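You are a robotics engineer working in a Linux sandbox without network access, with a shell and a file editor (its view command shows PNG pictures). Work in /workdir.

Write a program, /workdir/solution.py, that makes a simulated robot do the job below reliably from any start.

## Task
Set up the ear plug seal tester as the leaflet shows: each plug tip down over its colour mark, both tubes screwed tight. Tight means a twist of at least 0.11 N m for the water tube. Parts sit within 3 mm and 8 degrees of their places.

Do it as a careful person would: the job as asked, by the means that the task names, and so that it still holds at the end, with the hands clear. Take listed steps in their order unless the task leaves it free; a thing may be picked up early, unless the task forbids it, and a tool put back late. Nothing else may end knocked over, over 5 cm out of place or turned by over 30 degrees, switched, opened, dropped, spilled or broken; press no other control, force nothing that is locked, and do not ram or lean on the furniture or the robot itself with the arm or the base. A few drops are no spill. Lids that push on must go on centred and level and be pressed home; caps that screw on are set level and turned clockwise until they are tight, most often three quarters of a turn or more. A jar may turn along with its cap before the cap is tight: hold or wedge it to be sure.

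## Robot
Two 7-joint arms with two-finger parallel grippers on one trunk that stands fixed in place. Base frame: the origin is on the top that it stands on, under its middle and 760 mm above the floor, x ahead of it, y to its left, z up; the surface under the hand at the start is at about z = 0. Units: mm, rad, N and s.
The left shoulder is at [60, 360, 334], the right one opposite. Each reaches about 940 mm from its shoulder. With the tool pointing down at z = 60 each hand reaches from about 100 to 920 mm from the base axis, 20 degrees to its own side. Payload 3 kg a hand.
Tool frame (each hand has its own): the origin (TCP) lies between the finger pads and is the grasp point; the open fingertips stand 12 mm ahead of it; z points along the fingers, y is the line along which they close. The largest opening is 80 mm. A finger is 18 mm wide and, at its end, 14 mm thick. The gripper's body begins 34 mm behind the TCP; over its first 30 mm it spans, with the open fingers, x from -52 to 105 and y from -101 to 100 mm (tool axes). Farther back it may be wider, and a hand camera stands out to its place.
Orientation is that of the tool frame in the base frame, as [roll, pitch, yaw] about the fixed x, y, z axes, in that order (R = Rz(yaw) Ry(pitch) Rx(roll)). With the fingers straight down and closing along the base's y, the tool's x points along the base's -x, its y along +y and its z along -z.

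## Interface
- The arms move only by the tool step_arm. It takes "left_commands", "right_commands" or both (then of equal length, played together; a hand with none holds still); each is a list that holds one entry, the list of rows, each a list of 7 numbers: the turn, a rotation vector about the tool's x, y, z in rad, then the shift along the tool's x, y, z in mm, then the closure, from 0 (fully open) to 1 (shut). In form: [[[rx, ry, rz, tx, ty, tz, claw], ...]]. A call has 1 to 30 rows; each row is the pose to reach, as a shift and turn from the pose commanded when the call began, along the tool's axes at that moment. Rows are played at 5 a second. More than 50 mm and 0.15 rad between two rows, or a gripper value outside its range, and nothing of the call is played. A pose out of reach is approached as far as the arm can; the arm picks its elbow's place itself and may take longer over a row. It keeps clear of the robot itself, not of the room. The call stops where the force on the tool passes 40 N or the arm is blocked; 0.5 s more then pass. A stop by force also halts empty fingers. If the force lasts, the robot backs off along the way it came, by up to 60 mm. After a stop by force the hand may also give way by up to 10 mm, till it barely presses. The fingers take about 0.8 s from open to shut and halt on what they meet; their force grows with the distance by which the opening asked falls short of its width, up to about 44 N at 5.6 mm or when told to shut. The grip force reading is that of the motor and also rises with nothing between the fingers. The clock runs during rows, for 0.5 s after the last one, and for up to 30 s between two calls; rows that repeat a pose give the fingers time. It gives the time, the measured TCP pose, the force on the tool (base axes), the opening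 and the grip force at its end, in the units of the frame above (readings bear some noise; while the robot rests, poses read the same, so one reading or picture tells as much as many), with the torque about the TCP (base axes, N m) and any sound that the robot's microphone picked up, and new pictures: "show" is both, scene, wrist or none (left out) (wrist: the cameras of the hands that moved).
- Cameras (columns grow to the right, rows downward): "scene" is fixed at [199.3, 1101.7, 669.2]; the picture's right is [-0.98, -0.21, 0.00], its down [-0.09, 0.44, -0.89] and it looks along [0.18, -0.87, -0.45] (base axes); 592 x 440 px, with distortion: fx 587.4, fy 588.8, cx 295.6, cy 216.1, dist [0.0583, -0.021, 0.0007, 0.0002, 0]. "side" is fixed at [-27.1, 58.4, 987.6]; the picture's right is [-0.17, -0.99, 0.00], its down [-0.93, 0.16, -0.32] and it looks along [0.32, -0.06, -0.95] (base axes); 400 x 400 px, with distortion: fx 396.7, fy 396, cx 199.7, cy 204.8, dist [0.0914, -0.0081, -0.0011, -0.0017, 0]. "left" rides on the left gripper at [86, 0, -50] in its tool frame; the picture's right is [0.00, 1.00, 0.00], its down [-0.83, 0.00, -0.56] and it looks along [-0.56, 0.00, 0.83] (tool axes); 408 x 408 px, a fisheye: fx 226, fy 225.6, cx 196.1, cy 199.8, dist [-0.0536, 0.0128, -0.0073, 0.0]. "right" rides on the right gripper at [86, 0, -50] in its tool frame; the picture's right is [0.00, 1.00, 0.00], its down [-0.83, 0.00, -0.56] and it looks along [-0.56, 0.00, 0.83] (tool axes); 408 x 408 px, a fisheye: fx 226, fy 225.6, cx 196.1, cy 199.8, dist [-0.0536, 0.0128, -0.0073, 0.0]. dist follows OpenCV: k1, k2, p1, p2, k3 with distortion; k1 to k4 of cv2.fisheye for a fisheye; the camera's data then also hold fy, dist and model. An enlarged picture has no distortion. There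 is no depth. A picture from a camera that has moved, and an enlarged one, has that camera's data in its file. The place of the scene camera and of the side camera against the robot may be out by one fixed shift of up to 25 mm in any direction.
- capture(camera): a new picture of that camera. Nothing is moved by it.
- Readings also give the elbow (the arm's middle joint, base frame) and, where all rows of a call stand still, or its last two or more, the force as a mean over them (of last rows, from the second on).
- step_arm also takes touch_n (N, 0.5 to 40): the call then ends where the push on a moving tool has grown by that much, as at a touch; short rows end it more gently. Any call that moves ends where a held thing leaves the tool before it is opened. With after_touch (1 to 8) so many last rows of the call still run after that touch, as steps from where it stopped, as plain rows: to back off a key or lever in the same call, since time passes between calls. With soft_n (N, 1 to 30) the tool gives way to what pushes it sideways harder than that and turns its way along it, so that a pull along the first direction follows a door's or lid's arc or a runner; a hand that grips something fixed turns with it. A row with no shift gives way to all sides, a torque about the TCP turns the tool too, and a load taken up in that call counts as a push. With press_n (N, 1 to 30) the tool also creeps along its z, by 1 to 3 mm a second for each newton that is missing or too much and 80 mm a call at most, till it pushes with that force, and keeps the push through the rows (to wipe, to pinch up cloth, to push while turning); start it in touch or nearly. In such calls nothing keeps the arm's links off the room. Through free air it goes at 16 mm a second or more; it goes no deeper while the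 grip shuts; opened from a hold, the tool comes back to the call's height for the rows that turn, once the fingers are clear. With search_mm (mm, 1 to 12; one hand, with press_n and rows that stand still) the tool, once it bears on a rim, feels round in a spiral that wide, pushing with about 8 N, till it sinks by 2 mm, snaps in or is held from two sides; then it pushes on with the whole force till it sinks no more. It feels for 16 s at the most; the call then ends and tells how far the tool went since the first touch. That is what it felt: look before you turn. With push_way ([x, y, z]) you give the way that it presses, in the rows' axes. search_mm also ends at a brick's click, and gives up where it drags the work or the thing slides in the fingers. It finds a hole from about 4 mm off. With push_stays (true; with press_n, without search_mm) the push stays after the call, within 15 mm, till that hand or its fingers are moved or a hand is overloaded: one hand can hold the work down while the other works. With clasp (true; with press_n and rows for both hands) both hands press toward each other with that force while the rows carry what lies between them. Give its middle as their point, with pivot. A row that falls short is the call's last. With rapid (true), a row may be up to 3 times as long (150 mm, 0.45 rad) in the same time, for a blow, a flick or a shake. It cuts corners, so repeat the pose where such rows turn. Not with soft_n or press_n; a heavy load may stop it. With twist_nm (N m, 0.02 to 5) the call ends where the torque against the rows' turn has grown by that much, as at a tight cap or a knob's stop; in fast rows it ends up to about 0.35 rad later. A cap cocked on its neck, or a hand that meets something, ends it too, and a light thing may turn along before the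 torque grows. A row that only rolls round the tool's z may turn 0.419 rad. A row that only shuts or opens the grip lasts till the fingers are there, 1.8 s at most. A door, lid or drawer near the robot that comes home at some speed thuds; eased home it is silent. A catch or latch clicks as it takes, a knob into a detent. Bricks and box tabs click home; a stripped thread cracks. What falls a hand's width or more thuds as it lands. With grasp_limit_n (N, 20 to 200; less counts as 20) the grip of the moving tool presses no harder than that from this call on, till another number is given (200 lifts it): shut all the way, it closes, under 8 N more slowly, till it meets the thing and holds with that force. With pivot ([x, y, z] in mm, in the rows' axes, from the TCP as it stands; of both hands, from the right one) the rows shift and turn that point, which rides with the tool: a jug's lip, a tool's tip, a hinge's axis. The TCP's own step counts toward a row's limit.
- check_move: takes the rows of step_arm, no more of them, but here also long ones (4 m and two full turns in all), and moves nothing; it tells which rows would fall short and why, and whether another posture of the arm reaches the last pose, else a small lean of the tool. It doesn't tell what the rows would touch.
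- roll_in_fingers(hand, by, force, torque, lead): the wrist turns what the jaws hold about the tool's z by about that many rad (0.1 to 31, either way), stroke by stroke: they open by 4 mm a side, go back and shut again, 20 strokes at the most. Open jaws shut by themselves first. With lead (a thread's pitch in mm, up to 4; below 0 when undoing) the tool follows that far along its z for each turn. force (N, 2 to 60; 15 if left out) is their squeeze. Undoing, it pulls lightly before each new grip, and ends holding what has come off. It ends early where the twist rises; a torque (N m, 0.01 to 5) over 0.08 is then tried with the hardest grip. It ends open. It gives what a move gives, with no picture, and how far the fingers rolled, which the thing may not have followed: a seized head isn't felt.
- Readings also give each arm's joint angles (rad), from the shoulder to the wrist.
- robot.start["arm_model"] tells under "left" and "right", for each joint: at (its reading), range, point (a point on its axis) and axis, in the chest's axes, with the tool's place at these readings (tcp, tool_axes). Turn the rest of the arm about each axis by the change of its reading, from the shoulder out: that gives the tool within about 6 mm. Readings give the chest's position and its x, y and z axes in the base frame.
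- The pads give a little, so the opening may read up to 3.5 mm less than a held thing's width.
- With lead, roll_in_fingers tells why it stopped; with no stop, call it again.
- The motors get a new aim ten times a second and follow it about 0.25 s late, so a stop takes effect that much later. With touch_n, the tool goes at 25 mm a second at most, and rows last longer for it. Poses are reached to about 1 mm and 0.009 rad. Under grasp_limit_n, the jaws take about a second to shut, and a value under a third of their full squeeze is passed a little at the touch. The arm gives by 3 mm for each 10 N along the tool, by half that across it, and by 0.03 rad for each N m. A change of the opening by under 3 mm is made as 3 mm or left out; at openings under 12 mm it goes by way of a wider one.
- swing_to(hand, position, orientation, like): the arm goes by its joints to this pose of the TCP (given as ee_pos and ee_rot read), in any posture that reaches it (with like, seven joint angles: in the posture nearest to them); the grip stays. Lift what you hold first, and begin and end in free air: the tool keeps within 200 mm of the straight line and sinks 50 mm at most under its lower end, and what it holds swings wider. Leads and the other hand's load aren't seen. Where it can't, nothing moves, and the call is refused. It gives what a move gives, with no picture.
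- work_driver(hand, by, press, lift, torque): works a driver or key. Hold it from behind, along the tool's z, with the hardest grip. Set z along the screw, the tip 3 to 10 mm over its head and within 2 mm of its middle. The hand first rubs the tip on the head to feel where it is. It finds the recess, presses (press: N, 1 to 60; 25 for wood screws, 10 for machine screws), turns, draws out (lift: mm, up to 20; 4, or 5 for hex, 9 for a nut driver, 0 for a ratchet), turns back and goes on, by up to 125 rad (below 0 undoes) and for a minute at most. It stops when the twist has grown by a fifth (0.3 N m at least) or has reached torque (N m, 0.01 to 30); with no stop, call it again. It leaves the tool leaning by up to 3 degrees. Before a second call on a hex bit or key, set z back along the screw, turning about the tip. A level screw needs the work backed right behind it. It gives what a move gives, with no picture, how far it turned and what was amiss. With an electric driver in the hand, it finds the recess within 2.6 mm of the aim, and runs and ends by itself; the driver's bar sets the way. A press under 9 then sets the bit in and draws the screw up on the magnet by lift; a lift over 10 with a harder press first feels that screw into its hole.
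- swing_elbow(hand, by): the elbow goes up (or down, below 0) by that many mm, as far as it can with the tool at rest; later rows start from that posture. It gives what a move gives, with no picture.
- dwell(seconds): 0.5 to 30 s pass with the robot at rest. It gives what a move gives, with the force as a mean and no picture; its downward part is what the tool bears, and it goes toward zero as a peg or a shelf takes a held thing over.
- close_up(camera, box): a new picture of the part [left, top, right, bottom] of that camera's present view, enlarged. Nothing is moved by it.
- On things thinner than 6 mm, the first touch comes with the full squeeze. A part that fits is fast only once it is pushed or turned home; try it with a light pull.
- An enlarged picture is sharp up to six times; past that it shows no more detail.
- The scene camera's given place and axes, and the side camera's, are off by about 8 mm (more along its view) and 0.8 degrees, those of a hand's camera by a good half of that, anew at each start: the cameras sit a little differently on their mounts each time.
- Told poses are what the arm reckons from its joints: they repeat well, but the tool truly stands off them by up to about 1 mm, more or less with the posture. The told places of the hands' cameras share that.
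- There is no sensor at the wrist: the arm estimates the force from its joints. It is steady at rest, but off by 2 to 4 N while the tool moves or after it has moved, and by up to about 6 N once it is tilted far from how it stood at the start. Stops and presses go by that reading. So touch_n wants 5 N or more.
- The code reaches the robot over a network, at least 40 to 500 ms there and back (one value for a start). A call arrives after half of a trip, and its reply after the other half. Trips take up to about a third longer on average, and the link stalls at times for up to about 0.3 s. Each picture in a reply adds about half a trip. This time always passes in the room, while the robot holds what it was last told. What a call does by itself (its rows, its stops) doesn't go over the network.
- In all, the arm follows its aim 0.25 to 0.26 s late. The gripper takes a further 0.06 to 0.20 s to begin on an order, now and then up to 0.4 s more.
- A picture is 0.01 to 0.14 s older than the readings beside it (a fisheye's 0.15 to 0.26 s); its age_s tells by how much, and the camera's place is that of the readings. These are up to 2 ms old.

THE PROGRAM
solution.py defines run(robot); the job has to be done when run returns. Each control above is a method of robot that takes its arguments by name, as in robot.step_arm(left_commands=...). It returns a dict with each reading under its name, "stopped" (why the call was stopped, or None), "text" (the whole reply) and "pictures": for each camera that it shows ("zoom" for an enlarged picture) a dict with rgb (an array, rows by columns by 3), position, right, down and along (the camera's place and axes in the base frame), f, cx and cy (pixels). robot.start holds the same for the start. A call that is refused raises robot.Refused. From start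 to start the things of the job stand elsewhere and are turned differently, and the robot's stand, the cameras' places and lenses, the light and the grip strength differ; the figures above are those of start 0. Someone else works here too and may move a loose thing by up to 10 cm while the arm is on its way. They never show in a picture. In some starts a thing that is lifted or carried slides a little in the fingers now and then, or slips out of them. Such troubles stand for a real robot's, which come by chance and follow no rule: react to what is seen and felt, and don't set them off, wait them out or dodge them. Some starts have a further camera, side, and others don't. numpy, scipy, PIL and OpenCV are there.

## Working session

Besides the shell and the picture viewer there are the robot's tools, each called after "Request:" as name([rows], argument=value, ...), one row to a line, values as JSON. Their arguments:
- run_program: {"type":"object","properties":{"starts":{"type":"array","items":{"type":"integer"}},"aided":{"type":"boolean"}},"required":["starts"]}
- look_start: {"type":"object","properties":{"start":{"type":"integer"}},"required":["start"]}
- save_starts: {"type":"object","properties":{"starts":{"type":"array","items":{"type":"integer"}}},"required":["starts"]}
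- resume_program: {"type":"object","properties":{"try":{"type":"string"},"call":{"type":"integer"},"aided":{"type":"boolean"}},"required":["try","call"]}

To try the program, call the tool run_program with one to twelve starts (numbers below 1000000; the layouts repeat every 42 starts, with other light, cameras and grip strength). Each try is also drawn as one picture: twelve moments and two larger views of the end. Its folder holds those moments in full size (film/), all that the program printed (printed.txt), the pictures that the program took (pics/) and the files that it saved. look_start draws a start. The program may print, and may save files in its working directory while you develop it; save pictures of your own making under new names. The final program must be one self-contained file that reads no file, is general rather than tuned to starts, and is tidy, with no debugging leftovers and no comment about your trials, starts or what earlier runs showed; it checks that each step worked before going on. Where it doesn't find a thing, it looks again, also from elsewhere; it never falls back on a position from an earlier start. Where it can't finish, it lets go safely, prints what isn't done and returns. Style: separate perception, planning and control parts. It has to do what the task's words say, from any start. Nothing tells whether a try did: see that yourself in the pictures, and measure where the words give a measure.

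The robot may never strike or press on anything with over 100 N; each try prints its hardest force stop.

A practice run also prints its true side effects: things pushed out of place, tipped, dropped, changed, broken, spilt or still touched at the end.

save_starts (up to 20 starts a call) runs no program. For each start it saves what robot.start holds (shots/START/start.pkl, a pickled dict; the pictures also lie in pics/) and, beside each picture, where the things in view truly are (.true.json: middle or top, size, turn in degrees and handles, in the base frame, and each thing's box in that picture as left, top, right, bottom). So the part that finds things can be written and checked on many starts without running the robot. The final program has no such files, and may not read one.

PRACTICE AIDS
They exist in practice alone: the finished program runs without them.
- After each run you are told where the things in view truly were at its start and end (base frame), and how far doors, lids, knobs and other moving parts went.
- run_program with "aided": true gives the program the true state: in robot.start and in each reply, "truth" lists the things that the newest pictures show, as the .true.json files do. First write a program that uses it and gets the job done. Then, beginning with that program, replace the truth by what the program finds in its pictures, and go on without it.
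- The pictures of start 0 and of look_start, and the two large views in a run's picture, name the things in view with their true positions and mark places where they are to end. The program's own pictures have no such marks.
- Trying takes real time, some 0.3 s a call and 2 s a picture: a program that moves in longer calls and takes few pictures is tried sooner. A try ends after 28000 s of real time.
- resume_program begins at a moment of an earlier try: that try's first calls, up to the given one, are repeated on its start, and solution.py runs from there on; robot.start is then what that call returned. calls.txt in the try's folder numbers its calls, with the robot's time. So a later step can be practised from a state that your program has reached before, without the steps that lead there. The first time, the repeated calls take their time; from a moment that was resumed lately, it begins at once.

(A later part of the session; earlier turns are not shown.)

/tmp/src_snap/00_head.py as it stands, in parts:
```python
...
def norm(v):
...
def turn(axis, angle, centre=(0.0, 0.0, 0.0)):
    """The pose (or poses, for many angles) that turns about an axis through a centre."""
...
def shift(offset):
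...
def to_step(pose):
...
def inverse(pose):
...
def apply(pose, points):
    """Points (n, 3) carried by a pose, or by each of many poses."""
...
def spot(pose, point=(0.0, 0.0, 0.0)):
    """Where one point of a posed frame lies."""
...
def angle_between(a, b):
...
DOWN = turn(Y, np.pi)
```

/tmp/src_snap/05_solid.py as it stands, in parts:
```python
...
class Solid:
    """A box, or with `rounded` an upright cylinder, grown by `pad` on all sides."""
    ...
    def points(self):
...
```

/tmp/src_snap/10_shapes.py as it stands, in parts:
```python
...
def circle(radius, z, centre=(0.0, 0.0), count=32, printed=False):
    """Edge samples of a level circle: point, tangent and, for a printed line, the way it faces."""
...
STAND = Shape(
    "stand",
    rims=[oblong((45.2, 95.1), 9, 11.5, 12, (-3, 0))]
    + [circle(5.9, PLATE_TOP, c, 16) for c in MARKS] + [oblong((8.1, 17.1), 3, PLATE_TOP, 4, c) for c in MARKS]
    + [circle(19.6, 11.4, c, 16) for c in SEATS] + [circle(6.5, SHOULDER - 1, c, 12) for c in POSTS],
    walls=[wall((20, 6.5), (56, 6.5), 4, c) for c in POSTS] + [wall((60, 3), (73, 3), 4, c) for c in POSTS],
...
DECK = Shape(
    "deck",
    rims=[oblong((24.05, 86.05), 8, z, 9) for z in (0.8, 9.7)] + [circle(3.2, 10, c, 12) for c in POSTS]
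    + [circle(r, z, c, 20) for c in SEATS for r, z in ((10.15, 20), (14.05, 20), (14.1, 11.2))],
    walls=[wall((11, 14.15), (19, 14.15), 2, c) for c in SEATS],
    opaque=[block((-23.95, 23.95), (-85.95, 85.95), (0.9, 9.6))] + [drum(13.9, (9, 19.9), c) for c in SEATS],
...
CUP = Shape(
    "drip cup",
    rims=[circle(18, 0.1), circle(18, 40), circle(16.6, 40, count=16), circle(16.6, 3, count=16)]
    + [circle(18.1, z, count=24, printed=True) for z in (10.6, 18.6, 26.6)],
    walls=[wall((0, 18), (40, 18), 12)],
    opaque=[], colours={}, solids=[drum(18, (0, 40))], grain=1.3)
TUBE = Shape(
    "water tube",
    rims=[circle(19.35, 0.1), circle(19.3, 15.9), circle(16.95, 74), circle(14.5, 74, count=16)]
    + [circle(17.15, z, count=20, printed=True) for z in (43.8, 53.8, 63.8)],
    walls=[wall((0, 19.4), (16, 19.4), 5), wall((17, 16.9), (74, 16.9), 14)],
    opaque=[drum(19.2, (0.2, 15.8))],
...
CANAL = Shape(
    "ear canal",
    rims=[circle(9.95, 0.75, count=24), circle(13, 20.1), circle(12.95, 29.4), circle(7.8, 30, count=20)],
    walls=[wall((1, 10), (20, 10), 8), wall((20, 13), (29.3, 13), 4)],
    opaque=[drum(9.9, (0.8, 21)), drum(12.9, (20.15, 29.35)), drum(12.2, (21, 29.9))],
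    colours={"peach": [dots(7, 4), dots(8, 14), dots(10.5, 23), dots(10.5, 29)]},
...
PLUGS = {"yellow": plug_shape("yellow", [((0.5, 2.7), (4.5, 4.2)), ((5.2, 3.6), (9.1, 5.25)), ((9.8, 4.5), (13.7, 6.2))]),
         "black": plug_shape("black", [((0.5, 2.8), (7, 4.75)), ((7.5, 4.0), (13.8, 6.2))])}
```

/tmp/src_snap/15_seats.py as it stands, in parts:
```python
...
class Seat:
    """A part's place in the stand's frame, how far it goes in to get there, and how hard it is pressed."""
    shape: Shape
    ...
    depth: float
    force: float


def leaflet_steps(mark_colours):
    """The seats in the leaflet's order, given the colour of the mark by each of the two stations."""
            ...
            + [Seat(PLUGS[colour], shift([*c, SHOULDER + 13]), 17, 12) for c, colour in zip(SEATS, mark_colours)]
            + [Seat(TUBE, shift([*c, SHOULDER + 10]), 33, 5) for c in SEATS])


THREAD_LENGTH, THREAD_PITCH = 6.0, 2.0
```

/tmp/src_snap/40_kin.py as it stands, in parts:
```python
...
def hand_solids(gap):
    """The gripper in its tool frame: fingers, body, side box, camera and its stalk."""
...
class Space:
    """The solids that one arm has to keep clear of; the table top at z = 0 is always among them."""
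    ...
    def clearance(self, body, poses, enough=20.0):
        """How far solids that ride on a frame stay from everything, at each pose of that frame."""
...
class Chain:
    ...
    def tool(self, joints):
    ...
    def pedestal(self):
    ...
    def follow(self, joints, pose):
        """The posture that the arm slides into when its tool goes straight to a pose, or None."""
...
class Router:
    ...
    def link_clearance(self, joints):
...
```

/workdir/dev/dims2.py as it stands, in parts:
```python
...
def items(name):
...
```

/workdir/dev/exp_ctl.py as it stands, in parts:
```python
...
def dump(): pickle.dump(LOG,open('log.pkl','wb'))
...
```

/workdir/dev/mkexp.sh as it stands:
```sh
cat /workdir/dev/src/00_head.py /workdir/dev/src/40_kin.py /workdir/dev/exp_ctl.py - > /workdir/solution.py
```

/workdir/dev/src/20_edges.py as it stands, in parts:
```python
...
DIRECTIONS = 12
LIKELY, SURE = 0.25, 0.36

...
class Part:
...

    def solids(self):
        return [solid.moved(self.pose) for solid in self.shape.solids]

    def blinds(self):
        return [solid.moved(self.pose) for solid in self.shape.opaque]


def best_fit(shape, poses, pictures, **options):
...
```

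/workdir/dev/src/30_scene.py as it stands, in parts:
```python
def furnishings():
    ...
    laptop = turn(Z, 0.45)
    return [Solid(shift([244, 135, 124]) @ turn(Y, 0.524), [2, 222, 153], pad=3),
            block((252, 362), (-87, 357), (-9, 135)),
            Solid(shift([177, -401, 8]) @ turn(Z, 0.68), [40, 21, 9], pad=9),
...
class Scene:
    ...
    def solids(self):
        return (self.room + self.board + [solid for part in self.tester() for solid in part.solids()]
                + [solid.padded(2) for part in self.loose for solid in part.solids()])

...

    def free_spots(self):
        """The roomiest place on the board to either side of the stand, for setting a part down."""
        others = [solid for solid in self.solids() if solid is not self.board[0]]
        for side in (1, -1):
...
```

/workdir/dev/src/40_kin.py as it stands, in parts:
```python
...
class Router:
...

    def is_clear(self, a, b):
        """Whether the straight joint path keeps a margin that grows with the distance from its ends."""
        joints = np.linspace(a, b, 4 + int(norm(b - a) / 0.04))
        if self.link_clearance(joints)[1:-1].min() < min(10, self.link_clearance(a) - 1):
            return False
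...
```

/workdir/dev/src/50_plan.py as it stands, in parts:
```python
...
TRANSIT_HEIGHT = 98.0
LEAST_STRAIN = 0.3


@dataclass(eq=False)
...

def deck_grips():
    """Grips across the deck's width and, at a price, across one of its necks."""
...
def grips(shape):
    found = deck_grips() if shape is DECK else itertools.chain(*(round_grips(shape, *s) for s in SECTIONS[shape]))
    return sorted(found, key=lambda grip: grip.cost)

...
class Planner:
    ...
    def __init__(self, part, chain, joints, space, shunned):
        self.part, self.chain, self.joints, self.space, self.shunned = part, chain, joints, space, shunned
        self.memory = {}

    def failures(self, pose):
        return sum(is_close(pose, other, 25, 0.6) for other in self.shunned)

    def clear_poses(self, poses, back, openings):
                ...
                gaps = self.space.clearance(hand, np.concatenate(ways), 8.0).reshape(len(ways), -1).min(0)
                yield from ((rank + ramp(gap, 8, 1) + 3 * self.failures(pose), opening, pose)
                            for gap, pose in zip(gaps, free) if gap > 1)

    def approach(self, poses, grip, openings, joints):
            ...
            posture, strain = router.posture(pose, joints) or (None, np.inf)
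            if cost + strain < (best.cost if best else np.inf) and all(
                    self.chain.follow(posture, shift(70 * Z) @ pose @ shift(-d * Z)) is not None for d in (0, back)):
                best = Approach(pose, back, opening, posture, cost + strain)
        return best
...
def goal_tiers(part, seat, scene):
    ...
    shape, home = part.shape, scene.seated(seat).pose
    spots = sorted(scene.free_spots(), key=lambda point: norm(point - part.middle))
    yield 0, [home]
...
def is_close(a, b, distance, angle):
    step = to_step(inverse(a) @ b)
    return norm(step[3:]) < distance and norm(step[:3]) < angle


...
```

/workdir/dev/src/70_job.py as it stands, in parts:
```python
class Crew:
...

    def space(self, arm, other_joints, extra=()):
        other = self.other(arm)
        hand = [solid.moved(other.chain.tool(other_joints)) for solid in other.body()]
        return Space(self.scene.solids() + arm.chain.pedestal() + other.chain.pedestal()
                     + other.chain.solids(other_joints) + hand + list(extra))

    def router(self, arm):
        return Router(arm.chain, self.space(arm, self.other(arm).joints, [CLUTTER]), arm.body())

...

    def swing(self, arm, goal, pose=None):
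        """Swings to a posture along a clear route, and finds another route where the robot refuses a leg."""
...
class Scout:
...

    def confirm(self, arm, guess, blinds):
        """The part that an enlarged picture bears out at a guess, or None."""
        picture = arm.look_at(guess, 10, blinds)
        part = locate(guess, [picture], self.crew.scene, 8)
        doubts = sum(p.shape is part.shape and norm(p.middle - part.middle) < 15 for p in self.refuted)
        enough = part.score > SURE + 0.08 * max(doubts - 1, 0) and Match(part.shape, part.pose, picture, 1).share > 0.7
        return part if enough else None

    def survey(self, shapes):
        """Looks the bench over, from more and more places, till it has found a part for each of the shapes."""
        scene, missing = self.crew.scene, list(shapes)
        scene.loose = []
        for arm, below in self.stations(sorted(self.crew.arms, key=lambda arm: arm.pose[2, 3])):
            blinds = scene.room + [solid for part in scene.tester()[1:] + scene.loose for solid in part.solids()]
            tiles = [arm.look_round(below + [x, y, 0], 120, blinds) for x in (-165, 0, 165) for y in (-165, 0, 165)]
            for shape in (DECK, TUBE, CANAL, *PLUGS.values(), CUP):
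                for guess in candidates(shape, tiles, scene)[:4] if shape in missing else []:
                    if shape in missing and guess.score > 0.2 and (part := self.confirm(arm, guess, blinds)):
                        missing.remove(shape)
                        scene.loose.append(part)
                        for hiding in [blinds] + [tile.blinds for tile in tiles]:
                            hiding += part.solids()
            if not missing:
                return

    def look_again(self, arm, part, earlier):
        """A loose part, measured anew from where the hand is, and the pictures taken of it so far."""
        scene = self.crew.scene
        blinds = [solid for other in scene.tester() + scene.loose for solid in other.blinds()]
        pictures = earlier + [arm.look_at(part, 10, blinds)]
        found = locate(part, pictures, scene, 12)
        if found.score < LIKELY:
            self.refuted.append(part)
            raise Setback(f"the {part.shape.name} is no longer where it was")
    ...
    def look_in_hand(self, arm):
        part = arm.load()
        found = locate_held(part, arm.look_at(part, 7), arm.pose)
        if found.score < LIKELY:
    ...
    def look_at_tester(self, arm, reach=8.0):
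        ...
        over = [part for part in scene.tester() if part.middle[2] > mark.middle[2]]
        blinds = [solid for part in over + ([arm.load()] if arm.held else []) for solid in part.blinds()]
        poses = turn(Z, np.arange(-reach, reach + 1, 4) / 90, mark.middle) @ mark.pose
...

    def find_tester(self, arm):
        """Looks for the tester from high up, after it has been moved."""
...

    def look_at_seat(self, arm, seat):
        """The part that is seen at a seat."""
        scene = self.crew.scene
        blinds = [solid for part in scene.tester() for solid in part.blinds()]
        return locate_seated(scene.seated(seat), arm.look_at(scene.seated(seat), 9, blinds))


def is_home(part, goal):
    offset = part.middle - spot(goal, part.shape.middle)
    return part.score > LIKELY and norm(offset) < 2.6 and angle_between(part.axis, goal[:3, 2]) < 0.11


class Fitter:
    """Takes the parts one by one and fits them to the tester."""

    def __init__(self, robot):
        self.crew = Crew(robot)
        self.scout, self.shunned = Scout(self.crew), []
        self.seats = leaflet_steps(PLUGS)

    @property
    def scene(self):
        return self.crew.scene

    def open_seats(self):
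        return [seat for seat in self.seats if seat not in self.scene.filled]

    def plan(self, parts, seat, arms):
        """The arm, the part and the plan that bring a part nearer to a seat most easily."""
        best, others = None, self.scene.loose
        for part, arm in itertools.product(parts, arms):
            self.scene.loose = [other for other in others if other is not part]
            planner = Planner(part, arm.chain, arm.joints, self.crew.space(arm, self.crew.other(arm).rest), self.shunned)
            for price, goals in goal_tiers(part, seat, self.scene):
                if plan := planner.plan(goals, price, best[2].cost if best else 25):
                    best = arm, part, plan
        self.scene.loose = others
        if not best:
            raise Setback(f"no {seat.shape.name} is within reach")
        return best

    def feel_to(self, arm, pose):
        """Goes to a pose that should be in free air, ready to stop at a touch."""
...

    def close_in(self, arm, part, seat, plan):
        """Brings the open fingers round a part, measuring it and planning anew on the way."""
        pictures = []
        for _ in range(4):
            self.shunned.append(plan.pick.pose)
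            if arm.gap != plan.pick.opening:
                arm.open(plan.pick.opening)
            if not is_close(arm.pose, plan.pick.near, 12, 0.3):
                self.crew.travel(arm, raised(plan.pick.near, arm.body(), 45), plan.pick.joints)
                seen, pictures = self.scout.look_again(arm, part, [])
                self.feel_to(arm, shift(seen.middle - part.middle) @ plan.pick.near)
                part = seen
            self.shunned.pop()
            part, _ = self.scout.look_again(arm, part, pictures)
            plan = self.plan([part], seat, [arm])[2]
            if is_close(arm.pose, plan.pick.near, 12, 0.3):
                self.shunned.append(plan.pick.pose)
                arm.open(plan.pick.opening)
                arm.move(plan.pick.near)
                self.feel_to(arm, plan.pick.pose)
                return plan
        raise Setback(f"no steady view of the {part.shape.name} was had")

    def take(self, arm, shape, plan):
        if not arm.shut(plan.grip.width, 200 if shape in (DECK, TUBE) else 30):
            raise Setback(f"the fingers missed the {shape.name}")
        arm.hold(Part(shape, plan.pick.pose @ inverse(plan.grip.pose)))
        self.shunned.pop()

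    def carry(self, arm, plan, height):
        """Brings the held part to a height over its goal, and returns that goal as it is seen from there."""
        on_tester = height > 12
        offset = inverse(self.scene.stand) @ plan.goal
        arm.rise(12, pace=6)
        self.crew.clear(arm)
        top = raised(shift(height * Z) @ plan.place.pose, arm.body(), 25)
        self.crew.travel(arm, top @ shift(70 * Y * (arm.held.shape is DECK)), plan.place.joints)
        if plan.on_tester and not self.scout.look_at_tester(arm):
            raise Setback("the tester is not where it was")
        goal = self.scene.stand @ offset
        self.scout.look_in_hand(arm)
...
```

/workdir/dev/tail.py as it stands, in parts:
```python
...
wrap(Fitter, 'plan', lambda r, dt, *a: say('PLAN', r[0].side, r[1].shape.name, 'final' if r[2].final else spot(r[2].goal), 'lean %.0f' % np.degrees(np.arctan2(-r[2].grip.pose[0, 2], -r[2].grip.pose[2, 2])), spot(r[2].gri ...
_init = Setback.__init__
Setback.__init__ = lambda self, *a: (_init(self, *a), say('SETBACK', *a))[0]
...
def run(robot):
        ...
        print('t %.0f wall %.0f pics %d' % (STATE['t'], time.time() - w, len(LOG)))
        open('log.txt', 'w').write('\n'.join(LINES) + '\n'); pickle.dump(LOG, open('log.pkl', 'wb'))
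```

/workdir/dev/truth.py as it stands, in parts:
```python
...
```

```bash
cd /workdir/dev && cat >> lib.py <<'E'
SHP={s.name:s for s in [STAND,CUP,CANAL,TUBE,DECK,*PLUGS.values()]}
def load(run): return pickle.load(open(glob.glob(f'/workdir/runs/{run}/log.pkl')[0],'rb'))
def pic(e): return Picture(cv2.imdecode(e['rgb'],1),e['pose'],e['f'],e['c'],[Solid(*b) for b in e['blinds']])
def show(run,idx,cols=4,scale=1,out='../tmp/a.png'):
    L=load(run); mont([draw(pic(L[i]),[Part(SHP[f[1]],f[2]) for f in L[i]['fits']],1,f'{i} '+' '.join('%s %.2f'%(f[0],f[3]) for f in L[i]['fits'])) for i in idx],cols,out,scale)
E
cat mont.py; python -c "
from lib import *
show('013_start1',[17,23,37,38,40,44,46,47])"
```

```text
import sys,cv2,numpy as np
def mont(ims,cols,out,scale=1):
    h=max(i.shape[0] for i in ims); w=max(i.shape[1] for i in ims)
    ims=[np.pad(i,((0,h-i.shape[0]),(0,w-i.shape[1]),(0,0))) for i in ims]
    while len(ims)%cols: ims.append(np.zeros_like(ims[0]))
    im=np.vstack([np.hstack(ims[i:i+cols]) for i in range(0,len(ims),cols)])
    if scale!=1: im=cv2.resize(im,None,fx=scale,fy=scale,interpolation=cv2.INTER_CUBIC if scale>1 else cv2.INTER_AREA)
    cv2.imwrite(out,im)
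if __name__=='__main__':
    ims=[]
    for f in sys.argv[4:]:
        i=cv2.imread(f); cv2.putText(i,f.split('/')[-1][:-4],(3,12),0,0.4,(0,255,255),1); ims.append(i)
    mont(ims,int(sys.argv[2]),sys.argv[1],float(sys.argv[3]))
```

View /workdir/tmp/a.png

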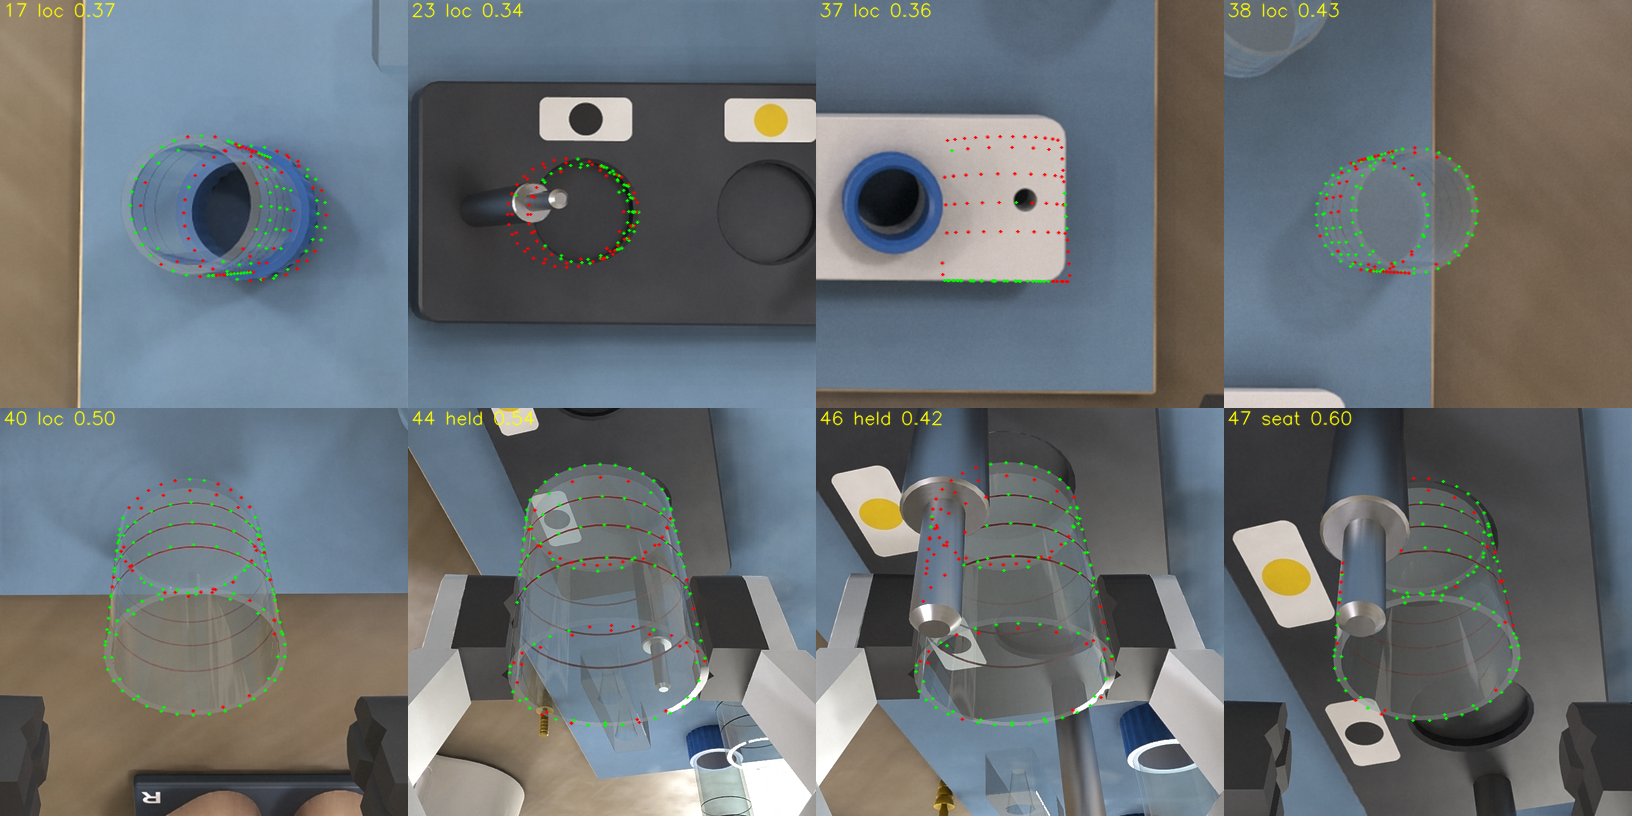

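```bash
cd /workdir/dev && export OMP_NUM_THREADS=1; tail -6 ../runs/013_start43/log.txt | cut -c1-150; tail -12 ../runs/013_start43/calls.txt | tr '\n' ';'; python - <<'E'
from t_az import *
sc=Scene(shift([297,0,9])); sh=CANAL; R=turn(Z,0.05)@turn(Y,np.radians(sh.lying_tilt))@shift(-sh.middle); c=np.array([473,-116,0.])
p=Part(sh,shift(c-apply(R,sh.surface)[:,2].min()*Z)@R); print(p.middle)
S=sc.solids()
for g in grips(CANAL):
    l=np.degrees(np.arctan2(-g.pose[0,2],-g.pose[2,2]))
    if abs(l) in (90,108,128) or abs(round(l)) in (108,128):
        P=p.pose@turn(Z,[0,np.pi])@g.pose; P=P[P[:,2,2]<-.45]
        cl=[Space([s]).clearance(hand_solids(g.width+8),P)[0] for s in S]
        print(round(l),spot(g.pose),round(g.cost,1),np.argmin(cl),round(min(cl),1),end=' | ')
E
```

```text
62 56 PLAN right drip cup final lean -0 [ 0.  0. 34.] open 54 cost 0.4/0.8 cpu 3
64 69 SETBACK swing_to was refused: it found no way there; nothing moved
65 71 SETBACK swing_to was refused: it found no way there; nothing moved
66 74 SETBACK swing_to was refused: it found no way there; nothing moved
67 75 SETBACK swing_to was refused: it found no way there; nothing moved
67 75 SETBACK the arm found no clear way
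57 56.3 s close_up;58 56.4 s close_up;59 56.5 s close_up;60 56.6 s close_up;61 57.7 s close_up;62 61.0 s close_up;63 66.6 s step_arm;64 69.3 s swing_to;65 70.9 s swing_to;66 73.6 s swing_to;67 75.0 s swing_to;68 78.6 s swing_to;[ 473.   -116.     11.99]
-90 [0. 0. 6.] 2.9 0 -2.4 | -90 [-4.  0.  6.] 3.0 0 -2.0 | -90 [-7.5  0.   6. ] 3.1 0 -2.0 | -90 [0. 0. 2.] 3.2 0 -3.0 | -90 [ 0.  0. 29.] 3.2 0 -3.5 | -90 [-4.  0.  2.] 3.3 0 -1.8 | -90 [-4.  0. 29.] 3.3 0 -4.8 | 108 [0. 0. 6.] 3.3 0 -4.0 | -108 [0. 0. 6.] 3.3 0 -4.0 | -90 [-7.5  0.   2. ] 3.4 0 -1.8 | -90 [-7.5  0.  29. ] 3.4 0 -7.0 | 108 [4. 0. 6.] 3.4 0 -2.0 | -108 [-4.  0.  6.] 3.4 0 -2.0 | -90 [ 0.  0. 25.] 3.5 0 -5.5 | 108 [7.5 0.  6. ] 3.6 0 -2.0 | -108 [-7.5  0.   6. ] 3.6 0 -2.0 | -90 [-4.  0. 25.] 3.6 0 -7.0 | 108 [ 0.  0. 29.] 3.6 0 -3.8 | -108 [ 0.  0. 29.] 3.6 0 -3.8 | 108 [0. 0. 2.] 3.6 0 -4.5 | -108 [0. 0. 2.] 3.6 0 -4.5 | -90 [-7.5  0.  25. ] 3.7 0 -6.8 | 108 [4. 0. 2.] 3.7 0 -1.8 | -108 [-4.  0.  2.] 3.7 0 -1.8 | -90 [ 0.  0. 21.] 3.8 0 -6.7 | 108 [7.5 0.  2. ] 3.9 0 -1.9 | -108 [-7.5  0.   2. ] 3.9 0 -1.9 | -90 [-4.  0. 21.] 3.9 0 -5.8 | 108 [ 0.  0. 25.] 3.9 0 -4.5 | -108 [ 0.  0. 25.] 3.9 0 -4.5 | -90 [-7.5  0.  21. ] 4.0 0 -4.3 | 108 [ 4.  0. 25.] 4.0 0 -4.1 | -108 [-4.  0. 25.] 4.0 0 -4.1 | 128 [0. 0. 2.] 4.2 0 -5.6 | -128 [0. 0. 2.] 4.2 0 -26.7 | 108 [ 7.5  0.  25. ] 4.2 0 -4.7 | -108 [-7.5  0.  25. ] 4.2 0 -4.7 | 108 [ 0.  0. 21.] 4.2 0 -4.1 | -108 [ 0.  0. 21.] 4.2 0 -4.1 | 128 [4. 0. 2.] 4.3 12 -2.3 | -128 [-4.  0.  2.] 4.3 0 -22.7 | -108 [-4.  0. 29.] 4.3 0 -4.9 | 108 [ 4.  0. 29.] 4.3 0 -4.9 | 108 [ 4.  0. 21.] 4.3 0 -4.3 | -108 [-4.  0. 21.] 4.3 0 -4.3 | 128 [7.5 0.  2. ] 4.4 12 -5.8 | -128 [-7.5  0.   2. ] 4.4 0 -19.3 | 128 [ 0.  0. 25.] 4.5 0 -5.0 | -128 [ 0.  0. 25.] 4.5 0 -23.5 | 108 [ 7.5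  0.  21. ] 4.5 0 -4.6 | -108 [-7.5  0.  21. ] 4.5 0 -4.6 | -128 [ 0.  0. 29.] 4.5 0 -23.0 | 128 [ 0.  0. 29.] 4.5 0 -4.5 | 128 [ 4.  0. 25.] 4.6 12 -5.5 | -128 [-4.  0. 25.] 4.6 0 -19.5 | 128 [ 7.5  0.  25. ] 4.7 12 -4.0 | -128 [-7.5  0.  25. ] 4.7 0 -16.1 | 128 [ 0.  0. 21.] 4.8 0 -4.8 | -128 [ 0.  0. 21.] 4.8 0 -24.1 | 128 [ 4.  0. 21.] 4.9 12 -5.0 | -128 [-4.  0. 21.] 4.9 0 -20.1 | 128 [ 7.5  0.  21. ] 5.0 12 -4.6 | -128 [-7.5  0.  21. ] 5.0 0 -16.6 | 128 [ 4.  0. 29.] 5.0 12 -6.1 | -128 [-4.  0. 29.] 5.0 0 -19.0 | 108 [ 7.5  0.  29. ] 5.0 0 -4.9 | -108 [-7.5  0.  29. ] 5.0 0 -4.9 | 
```

```bash
cd /workdir/dev && export OMP_NUM_THREADS=1; python - <<'E'
from lib import *
from truth import *
from collections import defaultdict
D=defaultdict(list)
for s in range(42):
    t=[t for t in things(s) if t['name']=='tester leaflet'][0]; D[str((t['centre'],t['size'],t['yaw']))].append(s)
for k,v in D.items(): print(k,v if len(v)<8 else len(v))
CAL=pickle.load(open('../tmp/cal.pkl','rb')); ims=[]
for n in (50,71,42):
  f=f'../runs/012_start{n}/log.pkl'
  for e in pickle.load(open(f,'rb')):
    if e['tag']=='tile' and e['hand']=='right':
        M,T=CAL[f,e['hand']]; p=mk(e,M); uv=p.project(np.array([480,-70,10.]))
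        if (uv>30).all() and (uv<378).all():
            im=draw(p,[],1)
            for u in p.project(Solid(T@shift([244, 135, 124]) @ turn(Y, 0.524), [0.1, 210, 153],spacing=5).points()): cv2.circle(im,(int(u[0]),int(u[1])),1,(0,0,255),-1)
            ims.append(im)
    if e['tag']=='far' and n==50 and e['part']['centre'][0]==473: far=draw(mk(e,M),[],1)
mont(ims+[far],4,'../tmp/a.png')
E
```

```text
([560.0, 135.0, 133.0], [420.0, 193.0, 265.0], -90.0) 30
([510.0, 135.0, 133.0], [420.0, 193.0, 265.0], -90.0) [2]
([560.0, 186.0, 133.0], [420.0, 193.0, 265.0], -91.0) [11]
([508.0, 138.0, 133.0], [420.0, 193.0, 265.0], -90.0) [13]
([510.0, 185.0, 133.0], [420.0, 193.0, 265.0], -90.0) [15, 20, 26, 34]
([557.0, 122.0, 133.0], [420.0, 193.0, 265.0], -90.0) [23]
([560.0, 185.0, 133.0], [420.0, 193.0, 265.0], -90.0) [24]
([560.0, 124.0, 133.0], [420.0, 193.0, 265.0], -90.0) [27]
([561.0, 134.0, 133.0], [420.0, 193.0, 265.0], -91.0) [33]
([560.0, 140.0, 133.0], [420.0, 193.0, 265.0], -90.0) [35]
```

View /workdir/tmp/a.png

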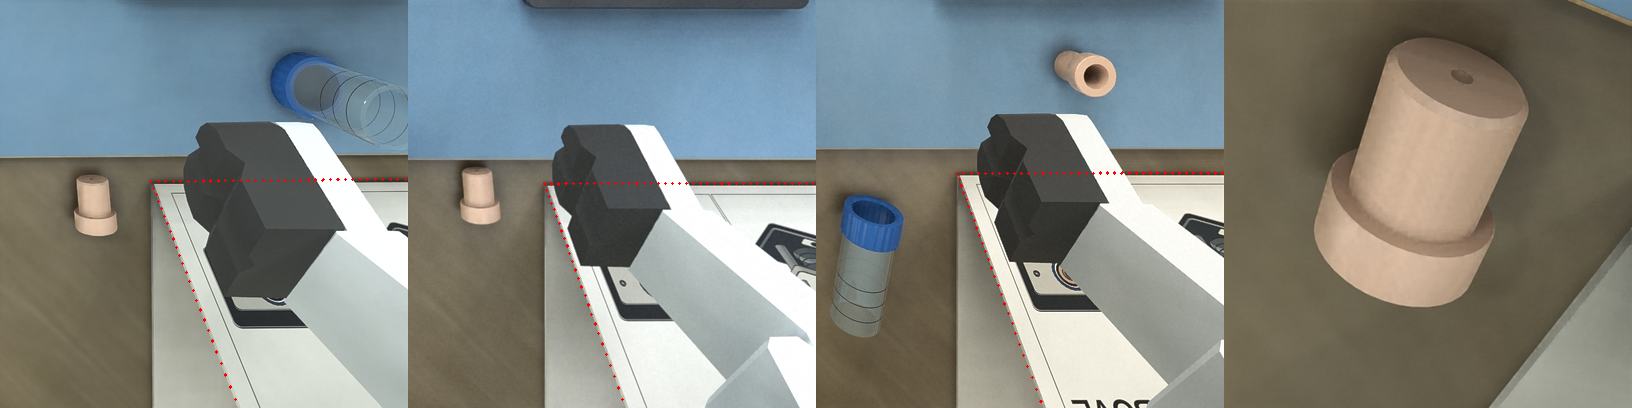

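```bash
cd /workdir/dev && python - <<'E'
s=open('src/30_scene.py').read()
s=s.replace("[2, 222, 153], pad=3","[1, 211, 153], pad=3").replace("block((252, 362), (-87, 357), (-9, 135))","block((252, 362), (-80, 350), (-9, 135))")
open('src/30_scene.py','w').write(s)

s=open('src/50_plan.py').read()
s=s.replace('''def deck_grips''','''def end_grips(shape):
    """Grips on both ends of a round part that lies on its side."""
    for spin in (np.pi / 2, -np.pi / 2):
        beside = shift(shape.middle + max(shape.radius - 3, 8.5) * X) @ turn(Y, np.pi / 2) @ DOWN
        yield Grip(beside @ turn(Z, spin), shape.height, 4.5 + 3 * (shape in PLUGS.values()))


def deck_grips''')
s=s.replace('''    found = deck_grips() if shape is DECK else itertools.chain(*(round_grips(shape, *s) for s in SECTIONS[shape]))
    return sorted(found, key=lambda grip: grip.cost)''','''    kinds = [deck_grips()] if shape is DECK else [end_grips(shape)] + [round_grips(shape, *s) for s in SECTIONS[shape]]
    return sorted(itertools.chain(*kinds), key=lambda grip: grip.cost)''')
s=s.replace('''                yield from ((rank + ramp(gap, 8, 1) + 3 * self.failures(pose), opening, pose)
                            for gap, pose in zip(gaps, free) if gap > 1)
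''','''                costs = rank + ramp(gaps, 8, 1) + 0.8 * ramp(self.space.clearance([SIGHT_LINE], free), 16, 4)
                yield from ((cost + self.bias(pose), opening, pose) for cost, pose in zip(costs[gaps > 1], free[gaps > 1]))
''')
s=s.replace('''    def failures(self, pose):
        return sum(is_close(pose, other, 25, 0.6) for other in self.shunned)
''','''    def bias(self, pose):
        """A cost against poses that have failed, and a bonus for the one that the hand is about to reach."""
        return 3 * sum(is_close(pose, other, 25, 0.6) for other in self.shunned) - is_close(pose, self.tool, 70, 0.2)
''').replace("        self.memory = {}\n","        self.tool, self.memory = chain.tool(joints), {}\n")
s=s.replace("LEAST_STRAIN = 0.3\n","LEAST_STRAIN = 0.3\nSIGHT_LINE = Solid(shift([55, 0, -24]) @ turn(Y, 0.72), [35, 0, 0], spacing=7)\n")
s=s.replace('''    step = to_step(inverse(a) @ b)
    return norm(step[3:]) < distance and norm(step[:3]) < angle
''','''    return bool(norm(spot(a) - spot(b)) < distance and np.sum(a[:3, :3] * b[:3, :3]) > 1 + 2 * np.cos(angle))
''')
s=s.replace('''            if cost + strain < (best.cost if best else np.inf) and all(
                    self.chain.follow(posture, shift(70 * Z) @ pose @ shift(-d * Z)) is not None for d in (0, back)):
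''','''            if cost + strain < (best.cost if best else np.inf) and all(
                    router.can_slide(posture, shift(80 * Z) @ pose @ shift(-d * Z)) for d in (0, back)):
''')
open('src/50_plan.py','w').write(s)

s=open('src/40_kin.py').read()
s=s.replace('''    def is_clear(self, a, b):''','''    def can_slide(self, joints, pose):
        reached = self.chain.follow(joints, pose)
        return reached is not None and self.link_clearance(reached) > 12

    def is_clear(self, a, b):''')
s=s.replace("min(10, self.link_clearance(a) - 1)","min(10, *self.link_clearance(joints[[0, -1]]) - 2)")
open('src/40_kin.py','w').write(s)

s=open('src/70_job.py').read()
a=s.index('    def confirm('); b=s.index('    def look_again')
s=s[:a]+'''    def confirm(self, arm, guess, blinds):
        """The part that an enlarged picture shows at a guess, rated lower if it is half hidden or was wrong before."""
        picture = arm.look_at(guess, 10, blinds)
        part = locate(guess, [picture], self.crew.scene, 8)
        wrong = sum(p.shape is part.shape and norm(p.middle - part.middle) < 15 for p in self.refuted)
        part.score *= 0.8 ** wrong * ramp(Match(part.shape, part.pose, picture, 1).share, 0.4, 0.9)
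        return part

    def survey(self, shapes):
        """Looks the bench over, from more and more places, till it is sure of a part for each of the shapes."""
        scene = self.crew.scene
        scene.loose, doubtful, missing = [], [], list(shapes)
        for arm, below in self.stations(sorted(self.crew.arms, key=lambda arm: arm.pose[2, 3])):
            blinds = scene.room + [solid for part in scene.tester()[1:] + scene.loose for solid in part.solids()]
            tiles = [arm.look_round(below + [x, y, 0], 120, blinds) for x in (-165, 0, 165) for y in (-165, 0, 165)]
            for shape in (DECK, TUBE, CANAL, *PLUGS.values(), CUP):
                for guess in candidates(shape, tiles, scene)[:4] if shape in missing else []:
                    if shape not in missing or guess.score < 0.2:
                        break
                    part = self.confirm(arm, guess, blinds)
                    (scene.loose if part.score > SURE else doubtful).append(part)
                    if part.score > SURE:
                        missing.remove(shape)
                        for hiding in [blinds] + [tile.blinds for tile in tiles]:
                            hiding += part.solids()
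            if not missing:
                return
        for part in sorted(doubtful, key=lambda part: -part.score):
            if part.shape in missing and part.score > LIKELY and all(norm(part.middle - p.middle) > 20 for p in scene.loose):
                missing.remove(part.shape)
                scene.loose.append(part)

'''+s[b:]
s=s.replace("found = locate_held(part, arm.look_at(part, 7), arm.pose)","found = locate_held(part, arm.look_at(part, 7, blinds_of(self.crew.scene.tester())), arm.pose)")
s=s.replace('''        blinds = [solid for other in scene.tester() + scene.loose for solid in other.blinds()]
        pictures = earlier + [arm.look_at(part, 10, blinds)]''','''        pictures = earlier + [arm.look_at(part, 10, blinds_of(scene.tester() + scene.loose))]''')
s=s.replace("blinds = [solid for part in over + ([arm.load()] if arm.held else []) for solid in part.blinds()]","blinds = blinds_of(over + ([arm.load()] if arm.held else []))")
a=s.index('    def find_tester'); b=s.index('def is_home')
s=s[:a]+'''    def look_at_seat(self, arm, seat):
        """The part that is seen at a seat."""
        scene = self.crew.scene
        return locate_seated(scene.seated(seat), arm.look_at(scene.seated(seat), 9, blinds_of(scene.tester())))

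    def inspect(self, seat):
        """Finds the tester again, from high up if it has been moved, and returns the part seen at a seat."""
        scene = self.crew.scene
        arm = min(self.crew.arms, key=lambda arm: arm.pose[2, 3])
        for _ in itertools.chain([None], (self.look_at_tester(arm, 120) for _ in self.stations([arm]))):
            if self.crew.view(arm, scene.seated(seat).middle, 220, 0, 0.1, 0) and self.look_at_tester(arm):
                return self.look_at_seat(arm, seat)
        raise Setback("the tester is nowhere to be seen")


def blinds_of(parts):
    return [solid.moved(part.pose) for part in parts for solid in part.shape.opaque]


def is_entered(part, seat, goal):
    """Whether a part stands in the opening of its seat, though perhaps not far in."""
    offset = spot(part.pose) - spot(goal)
    return norm(offset[:2]) < 3 and offset[2] < seat.depth and angle_between(part.axis, Z) < 0.15


'''+s[b:]
a=s.index('    def plan(self, parts'); b=s.index('    def feel_to')
s=s[:a]+'''    def plan(self, parts, seat, arms):
        """The arm, the part and the plan that bring a part nearer to a seat most easily."""
        best, tasks = None, []
        for part, arm in itertools.product(parts, arms):
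            space = self.crew.space(arm, self.crew.other(arm).rest, self.scene.solids(but=part))
            planner = Planner(part, arm.chain, arm.joints, space, self.shunned)
            tasks += [(price, goals, arm, planner) for price, goals in goal_tiers(part, seat, self.scene)]
        for price, goals, arm, planner in sorted(tasks, key=lambda task: task[0]):
            if plan := planner.plan(goals, price, best[2].cost if best else 25):
                best = arm, planner.part, plan
        if not best:
            raise Setback(f"no {seat.shape.name} was found within reach")
        return best

'''+s[b:]
s=s.replace("def space(self, arm, other_joints, extra=()):","def space(self, arm, other_joints, solids):").replace('''Space(self.scene.solids() + arm.chain.pedestal() + other.chain.pedestal()
                     + other.chain.solids(other_joints) + hand + list(extra))''','''Space(solids + arm.chain.pedestal() + other.chain.pedestal() + other.chain.solids(other_joints) + hand)''').replace("self.other(arm).joints, [CLUTTER])","self.other(arm).joints, self.scene.solids() + [CLUTTER])")
a=s.index('    def close_in'); 
s=s[:a]+'''    def close_in(self, arm, part, seat, plan):
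        """Brings the open fingers round a part, measuring it and planning anew on the way."""
        for _ in range(4):
            self.trying = plan.pick.pose
            self.crew.clear(arm)
            arm.open(plan.pick.opening)
            self.crew.travel(arm, raised(plan.pick.near, arm.body(), 45), plan.pick.joints)
            seen, pictures = self.scout.look_again(arm, part, [])
            self.feel_to(arm, shift(seen.middle - part.middle) @ plan.pick.near)
            part, _ = self.scout.look_again(arm, seen, pictures)
            plan = self.plan([part], seat, [arm])[2]
            if is_close(arm.pose, plan.pick.near, 20, 0.3):
                arm.open(plan.pick.opening)
                arm.move(plan.pick.near)
                self.feel_to(arm, plan.pick.pose)
                return plan
        raise Setback(f"the {part.shape.name} does not keep still")

    def take(self, arm, shape, plan):
        if not arm.shut(plan.grip.width, 200 if shape in (DECK, TUBE) else 30):
            raise Setback(f"the fingers missed the {shape.name}")
        arm.hold(Part(shape, plan.pick.pose @ inverse(plan.grip.pose)))

    def carry(self, arm, plan, height):
        """Brings the held part to a height over its goal, and returns that goal as it is seen from there."""
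        self.trying, is_deck = plan.place.pose, arm.held.shape is DECK
        offset = inverse(self.scene.stand) @ plan.goal
        arm.rise(12, pace=6)
        top = raised(shift(height * Z) @ plan.place.pose, arm.body(), 25)
        self.crew.travel(arm, top @ shift(70 * is_deck * Y), plan.place.joints)
        if plan.on_tester and not self.scout.look_at_tester(arm):
            raise Setback("the tester is not where it was")
        hover = shift(height * Z) @ self.aim(arm, self.scene.stand @ offset)
        arm.move(shift(max((top - hover)[2, 3], 5) * Z) @ hover)
        self.feel_to(arm, hover)
        if plan.on_tester and not is_deck:
            self.scout.look_at_tester(arm)
        return self.scene.stand @ offset

    def aim(self, arm, goal):
        """The tool pose that puts the part at its goal, by how it is seen to sit in the fingers now."""
        self.scout.look_in_hand(arm)
        end = over_goal(goal, arm.held, arm.pose)
        if Space(self.scene.solids()).clearance(hand_solids(arm.gap), end[None])[0] < -2:
            raise Setback(f"the {arm.held.shape.name} has shifted too far in the fingers")
        return end

    def lower(self, arm, goal, height):
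        """Lines the held part up at a height over its goal and lowers it till it touches."""
        end = self.aim(arm, goal)
        arm.move(shift(height * Z) @ end)
        arm.move(shift(-2 * Z) @ end, pace=2, touch_n=6)

    def press_in(self, arm, seat, goal, **options):
        """Presses the held part down till it sinks no more; returns how far over its goal it stays."""
        for _ in range(4):
            before = arm.pose
            loaded = arm.press(seat.force, **options)
            short = (loaded @ arm.held.pose - goal)[2, 3]
            if short < seat.thread + 1 or (before - loaded)[2, 3] < 1.5:
                break
        return short

    def insert(self, arm, seat, goal):
        """Lowers the held part into its seat, and feels for the opening if it keeps missing it."""
        for search in ({}, {}, {"search_mm": 3}, {"search_mm": 5}):
            self.lower(arm, goal, seat.depth + 3)
            short = self.press_in(arm, seat, goal, **search)
            if short < seat.thread + 2.3 or seat.shape is CANAL and short < seat.depth - 4:
                return
            arm.rise(seat.depth + 6 - short, pace=5)
        raise Setback(f"the {seat.shape.name} does not go into its place")

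    def screw_tight(self, arm, goal):
        """Turns a water tube down its thread, stroke by stroke, till the twist tells that it is tight."""
        low, high = arm.chain.limits[6] + [0.15, -0.2]
        bottom = (goal @ inverse(arm.held.pose))[2, 3]
        screw = np.array([0, 0, 1, 0, 0, THREAD_PITCH / (2 * np.pi)])
        for _ in range(8):
            arm.open(44)
            back = low - arm.joints[6]
            for _ in range(2):
                arm.play(np.outer(np.arange(1, 9) / 16, [0, 0, back, 0, 0, 0]))
            upright = swing(arm.pose[:3, 2], -Z, spot(arm.pose)) @ arm.pose
            arm.move(shift((spot(goal) - spot(upright)) * (X + Y)) @ upright)
            if not arm.shut(34, 200):
                raise Setback("the water tube is not on its neck")
            free = arm.play(np.outer(np.linspace(0, high - arm.joints[6], 21)[1:], screw), twist_nm=TIGHT)
            if not free and high - arm.joints[6] > 0.3:
                if not arm.play(np.outer(np.linspace(0, 0.3, 13)[1:], screw), twist_nm=TIGHT) and arm.pose[2, 3] < bottom + 2:
                    return
        raise Setback("the water tube does not get tight")

    def let_go(self, arm, approach):
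        arm.open(approach.opening)
        arm.move(arm.pose @ shift(-approach.back * Z), pace=8)

    def put_back(self, arm, pick):
        self.crew.travel(arm, raised(pick.pose, arm.body(), 45), pick.joints)
        if arm.move(shift(20 * Z) @ pick.pose, pace=5, touch_n=6):
            arm.move(shift(-3 * Z) @ pick.pose, pace=2, touch_n=6)
        self.let_go(arm, pick)

    def stage(self, arm, seat, plan):
        depth = seat.depth * plan.on_tester
        goal = self.carry(arm, plan, depth + 10)
        self.lower(arm, goal, depth + 5)
        self.let_go(arm, plan.place)
        self.scene.loose.append(Part(seat.shape, goal))

    def install(self, arm, seat, plan):
        goal = plan.goal
        if seat.shape not in (CANAL, TUBE) or not is_entered(arm.load(), seat, goal):
            goal = self.carry(arm, plan, seat.depth + 10)
            self.insert(arm, seat, goal)
        else:
            self.press_in(arm, seat, goal)
        if seat.thread:
            self.screw_tight(arm, goal)
        self.let_go(arm, plan.place)
        self.scout.look_at_tester(arm)
        if not is_home(self.scout.look_at_seat(arm, seat), self.scene.seated(seat).pose):
            raise Setback(f"the {seat.shape.name} does not sit right")
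        self.scene.filled.append(seat)

    def transfer(self, seat):
        """Moves one part: onto its seat if it can be gripped for that, else to where it can."""
        arm, part, plan = self.plan([p for p in self.scene.loose if p.shape is seat.shape], seat, self.crew.arms)
        self.scene.loose.remove(part)
        plan = self.close_in(arm, part, seat, plan)
        self.take(arm, seat.shape, plan)
        try:
            (self.install if plan.final else self.stage)(arm, seat, plan)
        finally:
            if arm.held:
                self.put_back(arm, plan.pick)

    def take_stock(self):
        """Frees the hands, then finds the tester and the parts that are still to be fitted."""
        for arm in self.crew.arms:
            self.crew.withdraw(arm)
        fresh = [arm for arm in self.crew.arms if arm.mount is MOUNT]
        for arm in fresh:
            self.seats = leaflet_steps(self.scout.calibrate(arm))
        seats = self.open_seats()
        at_seat = [] if fresh else [part for part in [self.scout.inspect(seats[0])] if part.score > SURE]
        self.scout.survey([seat.shape for seat in seats[len(at_seat):]])
        self.scene.loose += at_seat

    def work(self):
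        """Fills the seats in their order, and takes stock anew after each setback."""
        for arm in self.crew.arms:
            arm.rise(max(0, 380 - arm.pose[2, 3]), pace=40)
        known, tries = False, collections.Counter()
        while self.open_seats() and tries[len(self.scene.filled)] < MOST_TRIES:
            tries[len(self.scene.filled)] += 1
            try:
                self.trying = None
                if not known:
                    self.take_stock()
                known = True
                self.transfer(self.open_seats()[0])
            except Setback as setback:
                print(f"Setback: {setback}.")
                known = False
                self.shunned += [] if self.trying is None else [self.trying]

    def finish(self):
        for arm in sorted(self.crew.arms, key=lambda arm: arm.pose[2, 3]):
            try:
                self.crew.withdraw(arm)
                self.crew.park(arm)
            except Setback as setback:
                print(f"The {arm.side} arm is not at rest: {setback}.")
        undone = ", ".join(seat.shape.name for seat in self.open_seats())
        print(f"Not fitted: {undone}." if undone else "The tester is set up.")


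TIGHT, MOST_TRIES = 0.17, 4


def run(robot):
    fitter = Fitter(robot)
    try:
        fitter.work()
    finally:
        fitter.finish()
'''
s=s.replace("self.scout, self.shunned = Scout(self.crew), []","self.scout, self.shunned, self.trying = Scout(self.crew), [], None")
s=s.replace('''    def swing(self, arm, goal''','''    def withdraw(self, arm):
        """Frees a hand that may be among things, and takes it up out of the clutter."""
        if arm.closure == 1:
            arm.open(arm.gap + 12)
        if self.router(arm).space.clearance(arm.body(), arm.pose[None], 80.0)[0] < 70 and arm.pose[2, 3] < 190:
            arm.move(arm.pose @ shift(-45 * Z), pace=8)
        self.clear(arm)

    def swing(self, arm, goal''').replace("if self.router(arm).space.clearance(arm.body(), arm.pose[None], 80.0)[0] < 70 and arm.pose[2, 3] < 190:","if arm.pose[2, 3] < 180:")
open('src/70_job.py','w').write(s)

s=open('src/30_scene.py').read()
s=s.replace("def solids(self):","def solids(self, but=None):").replace("for part in self.loose for solid in part.solids()])","for part in self.loose if part is not but for solid in part.solids()])")
s=s.replace("def free_spots(self):","def free_spots(self, part):").replace("for solid in self.solids() if solid is not","for solid in self.solids(but=part) if solid is not")
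open('src/30_scene.py','w').write(s)
s=open('src/50_plan.py').read()
s=s.replace("scene.free_spots()","scene.free_spots(part)")
open('src/50_plan.py','w').write(s)
s=open('src/20_edges.py').read()
s=s.replace('''
    def blinds(self):
        return [solid.moved(self.pose) for solid in self.shape.opaque]
''','').replace("0.25, 0.36","0.25, 0.38")
open('src/20_edges.py','w').write(s)
s=open('src/15_seats.py').read()
s=s.replace("    force: float\n","    force: float\n    thread: float = 0.0\n").replace("33, 5) for","33, 5, thread=6) for").replace("THREAD_LENGTH, THREAD_PITCH = 6.0, 2.0","THREAD_PITCH = 2.0").replace("how far it goes in to get there, and how hard it is pressed.","how far it goes in, how hard it is pressed, and its thread's length.")
open('src/15_seats.py','w').write(s)
s=open('tail.py').read()
s=s.replace("_init = Setback","""_sw = Arm.swing
def _swing(self, joints, pose=None):
    q0 = self.joints; o = STATE['crew'].other(self).joints
    try: r = _sw(self, joints, pose)
    except Refusal: say('REFUSED', self.side, q0.round(2).tolist(), joints.round(2).tolist(), o.round(2).tolist()); SW.append((self.side, q0, joints, o, None)); raise
    SW.append((self.side, q0, joints, o, self.joints))
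    if np.abs(self.joints - joints)[[1, 3, 4, 5, 6]].max() > 0.3: say('QDIFF', joints.round(2).tolist(), self.joints.round(2).tolist())
    return r
Arm.swing = _swing; SW = []
wrap(Router, 'route', lambda r, dt, self, a, b, *k: r is None and (say('NOROUTE', a.round(2).tolist(), b.round(2).tolist(), self.link_clearance(np.array([a, b])), self.space.clearance(self.body, self.chain.tool(np.array([a, b]))))))
_init = Setback""").replace("pickle.dump(LOG,","pickle.dump(SW, open('sw.pkl', 'wb')); pickle.dump(LOG,")
open('tail.py','w').write(s)
E
sh mkdev.sh
```

```text
(no output)
```

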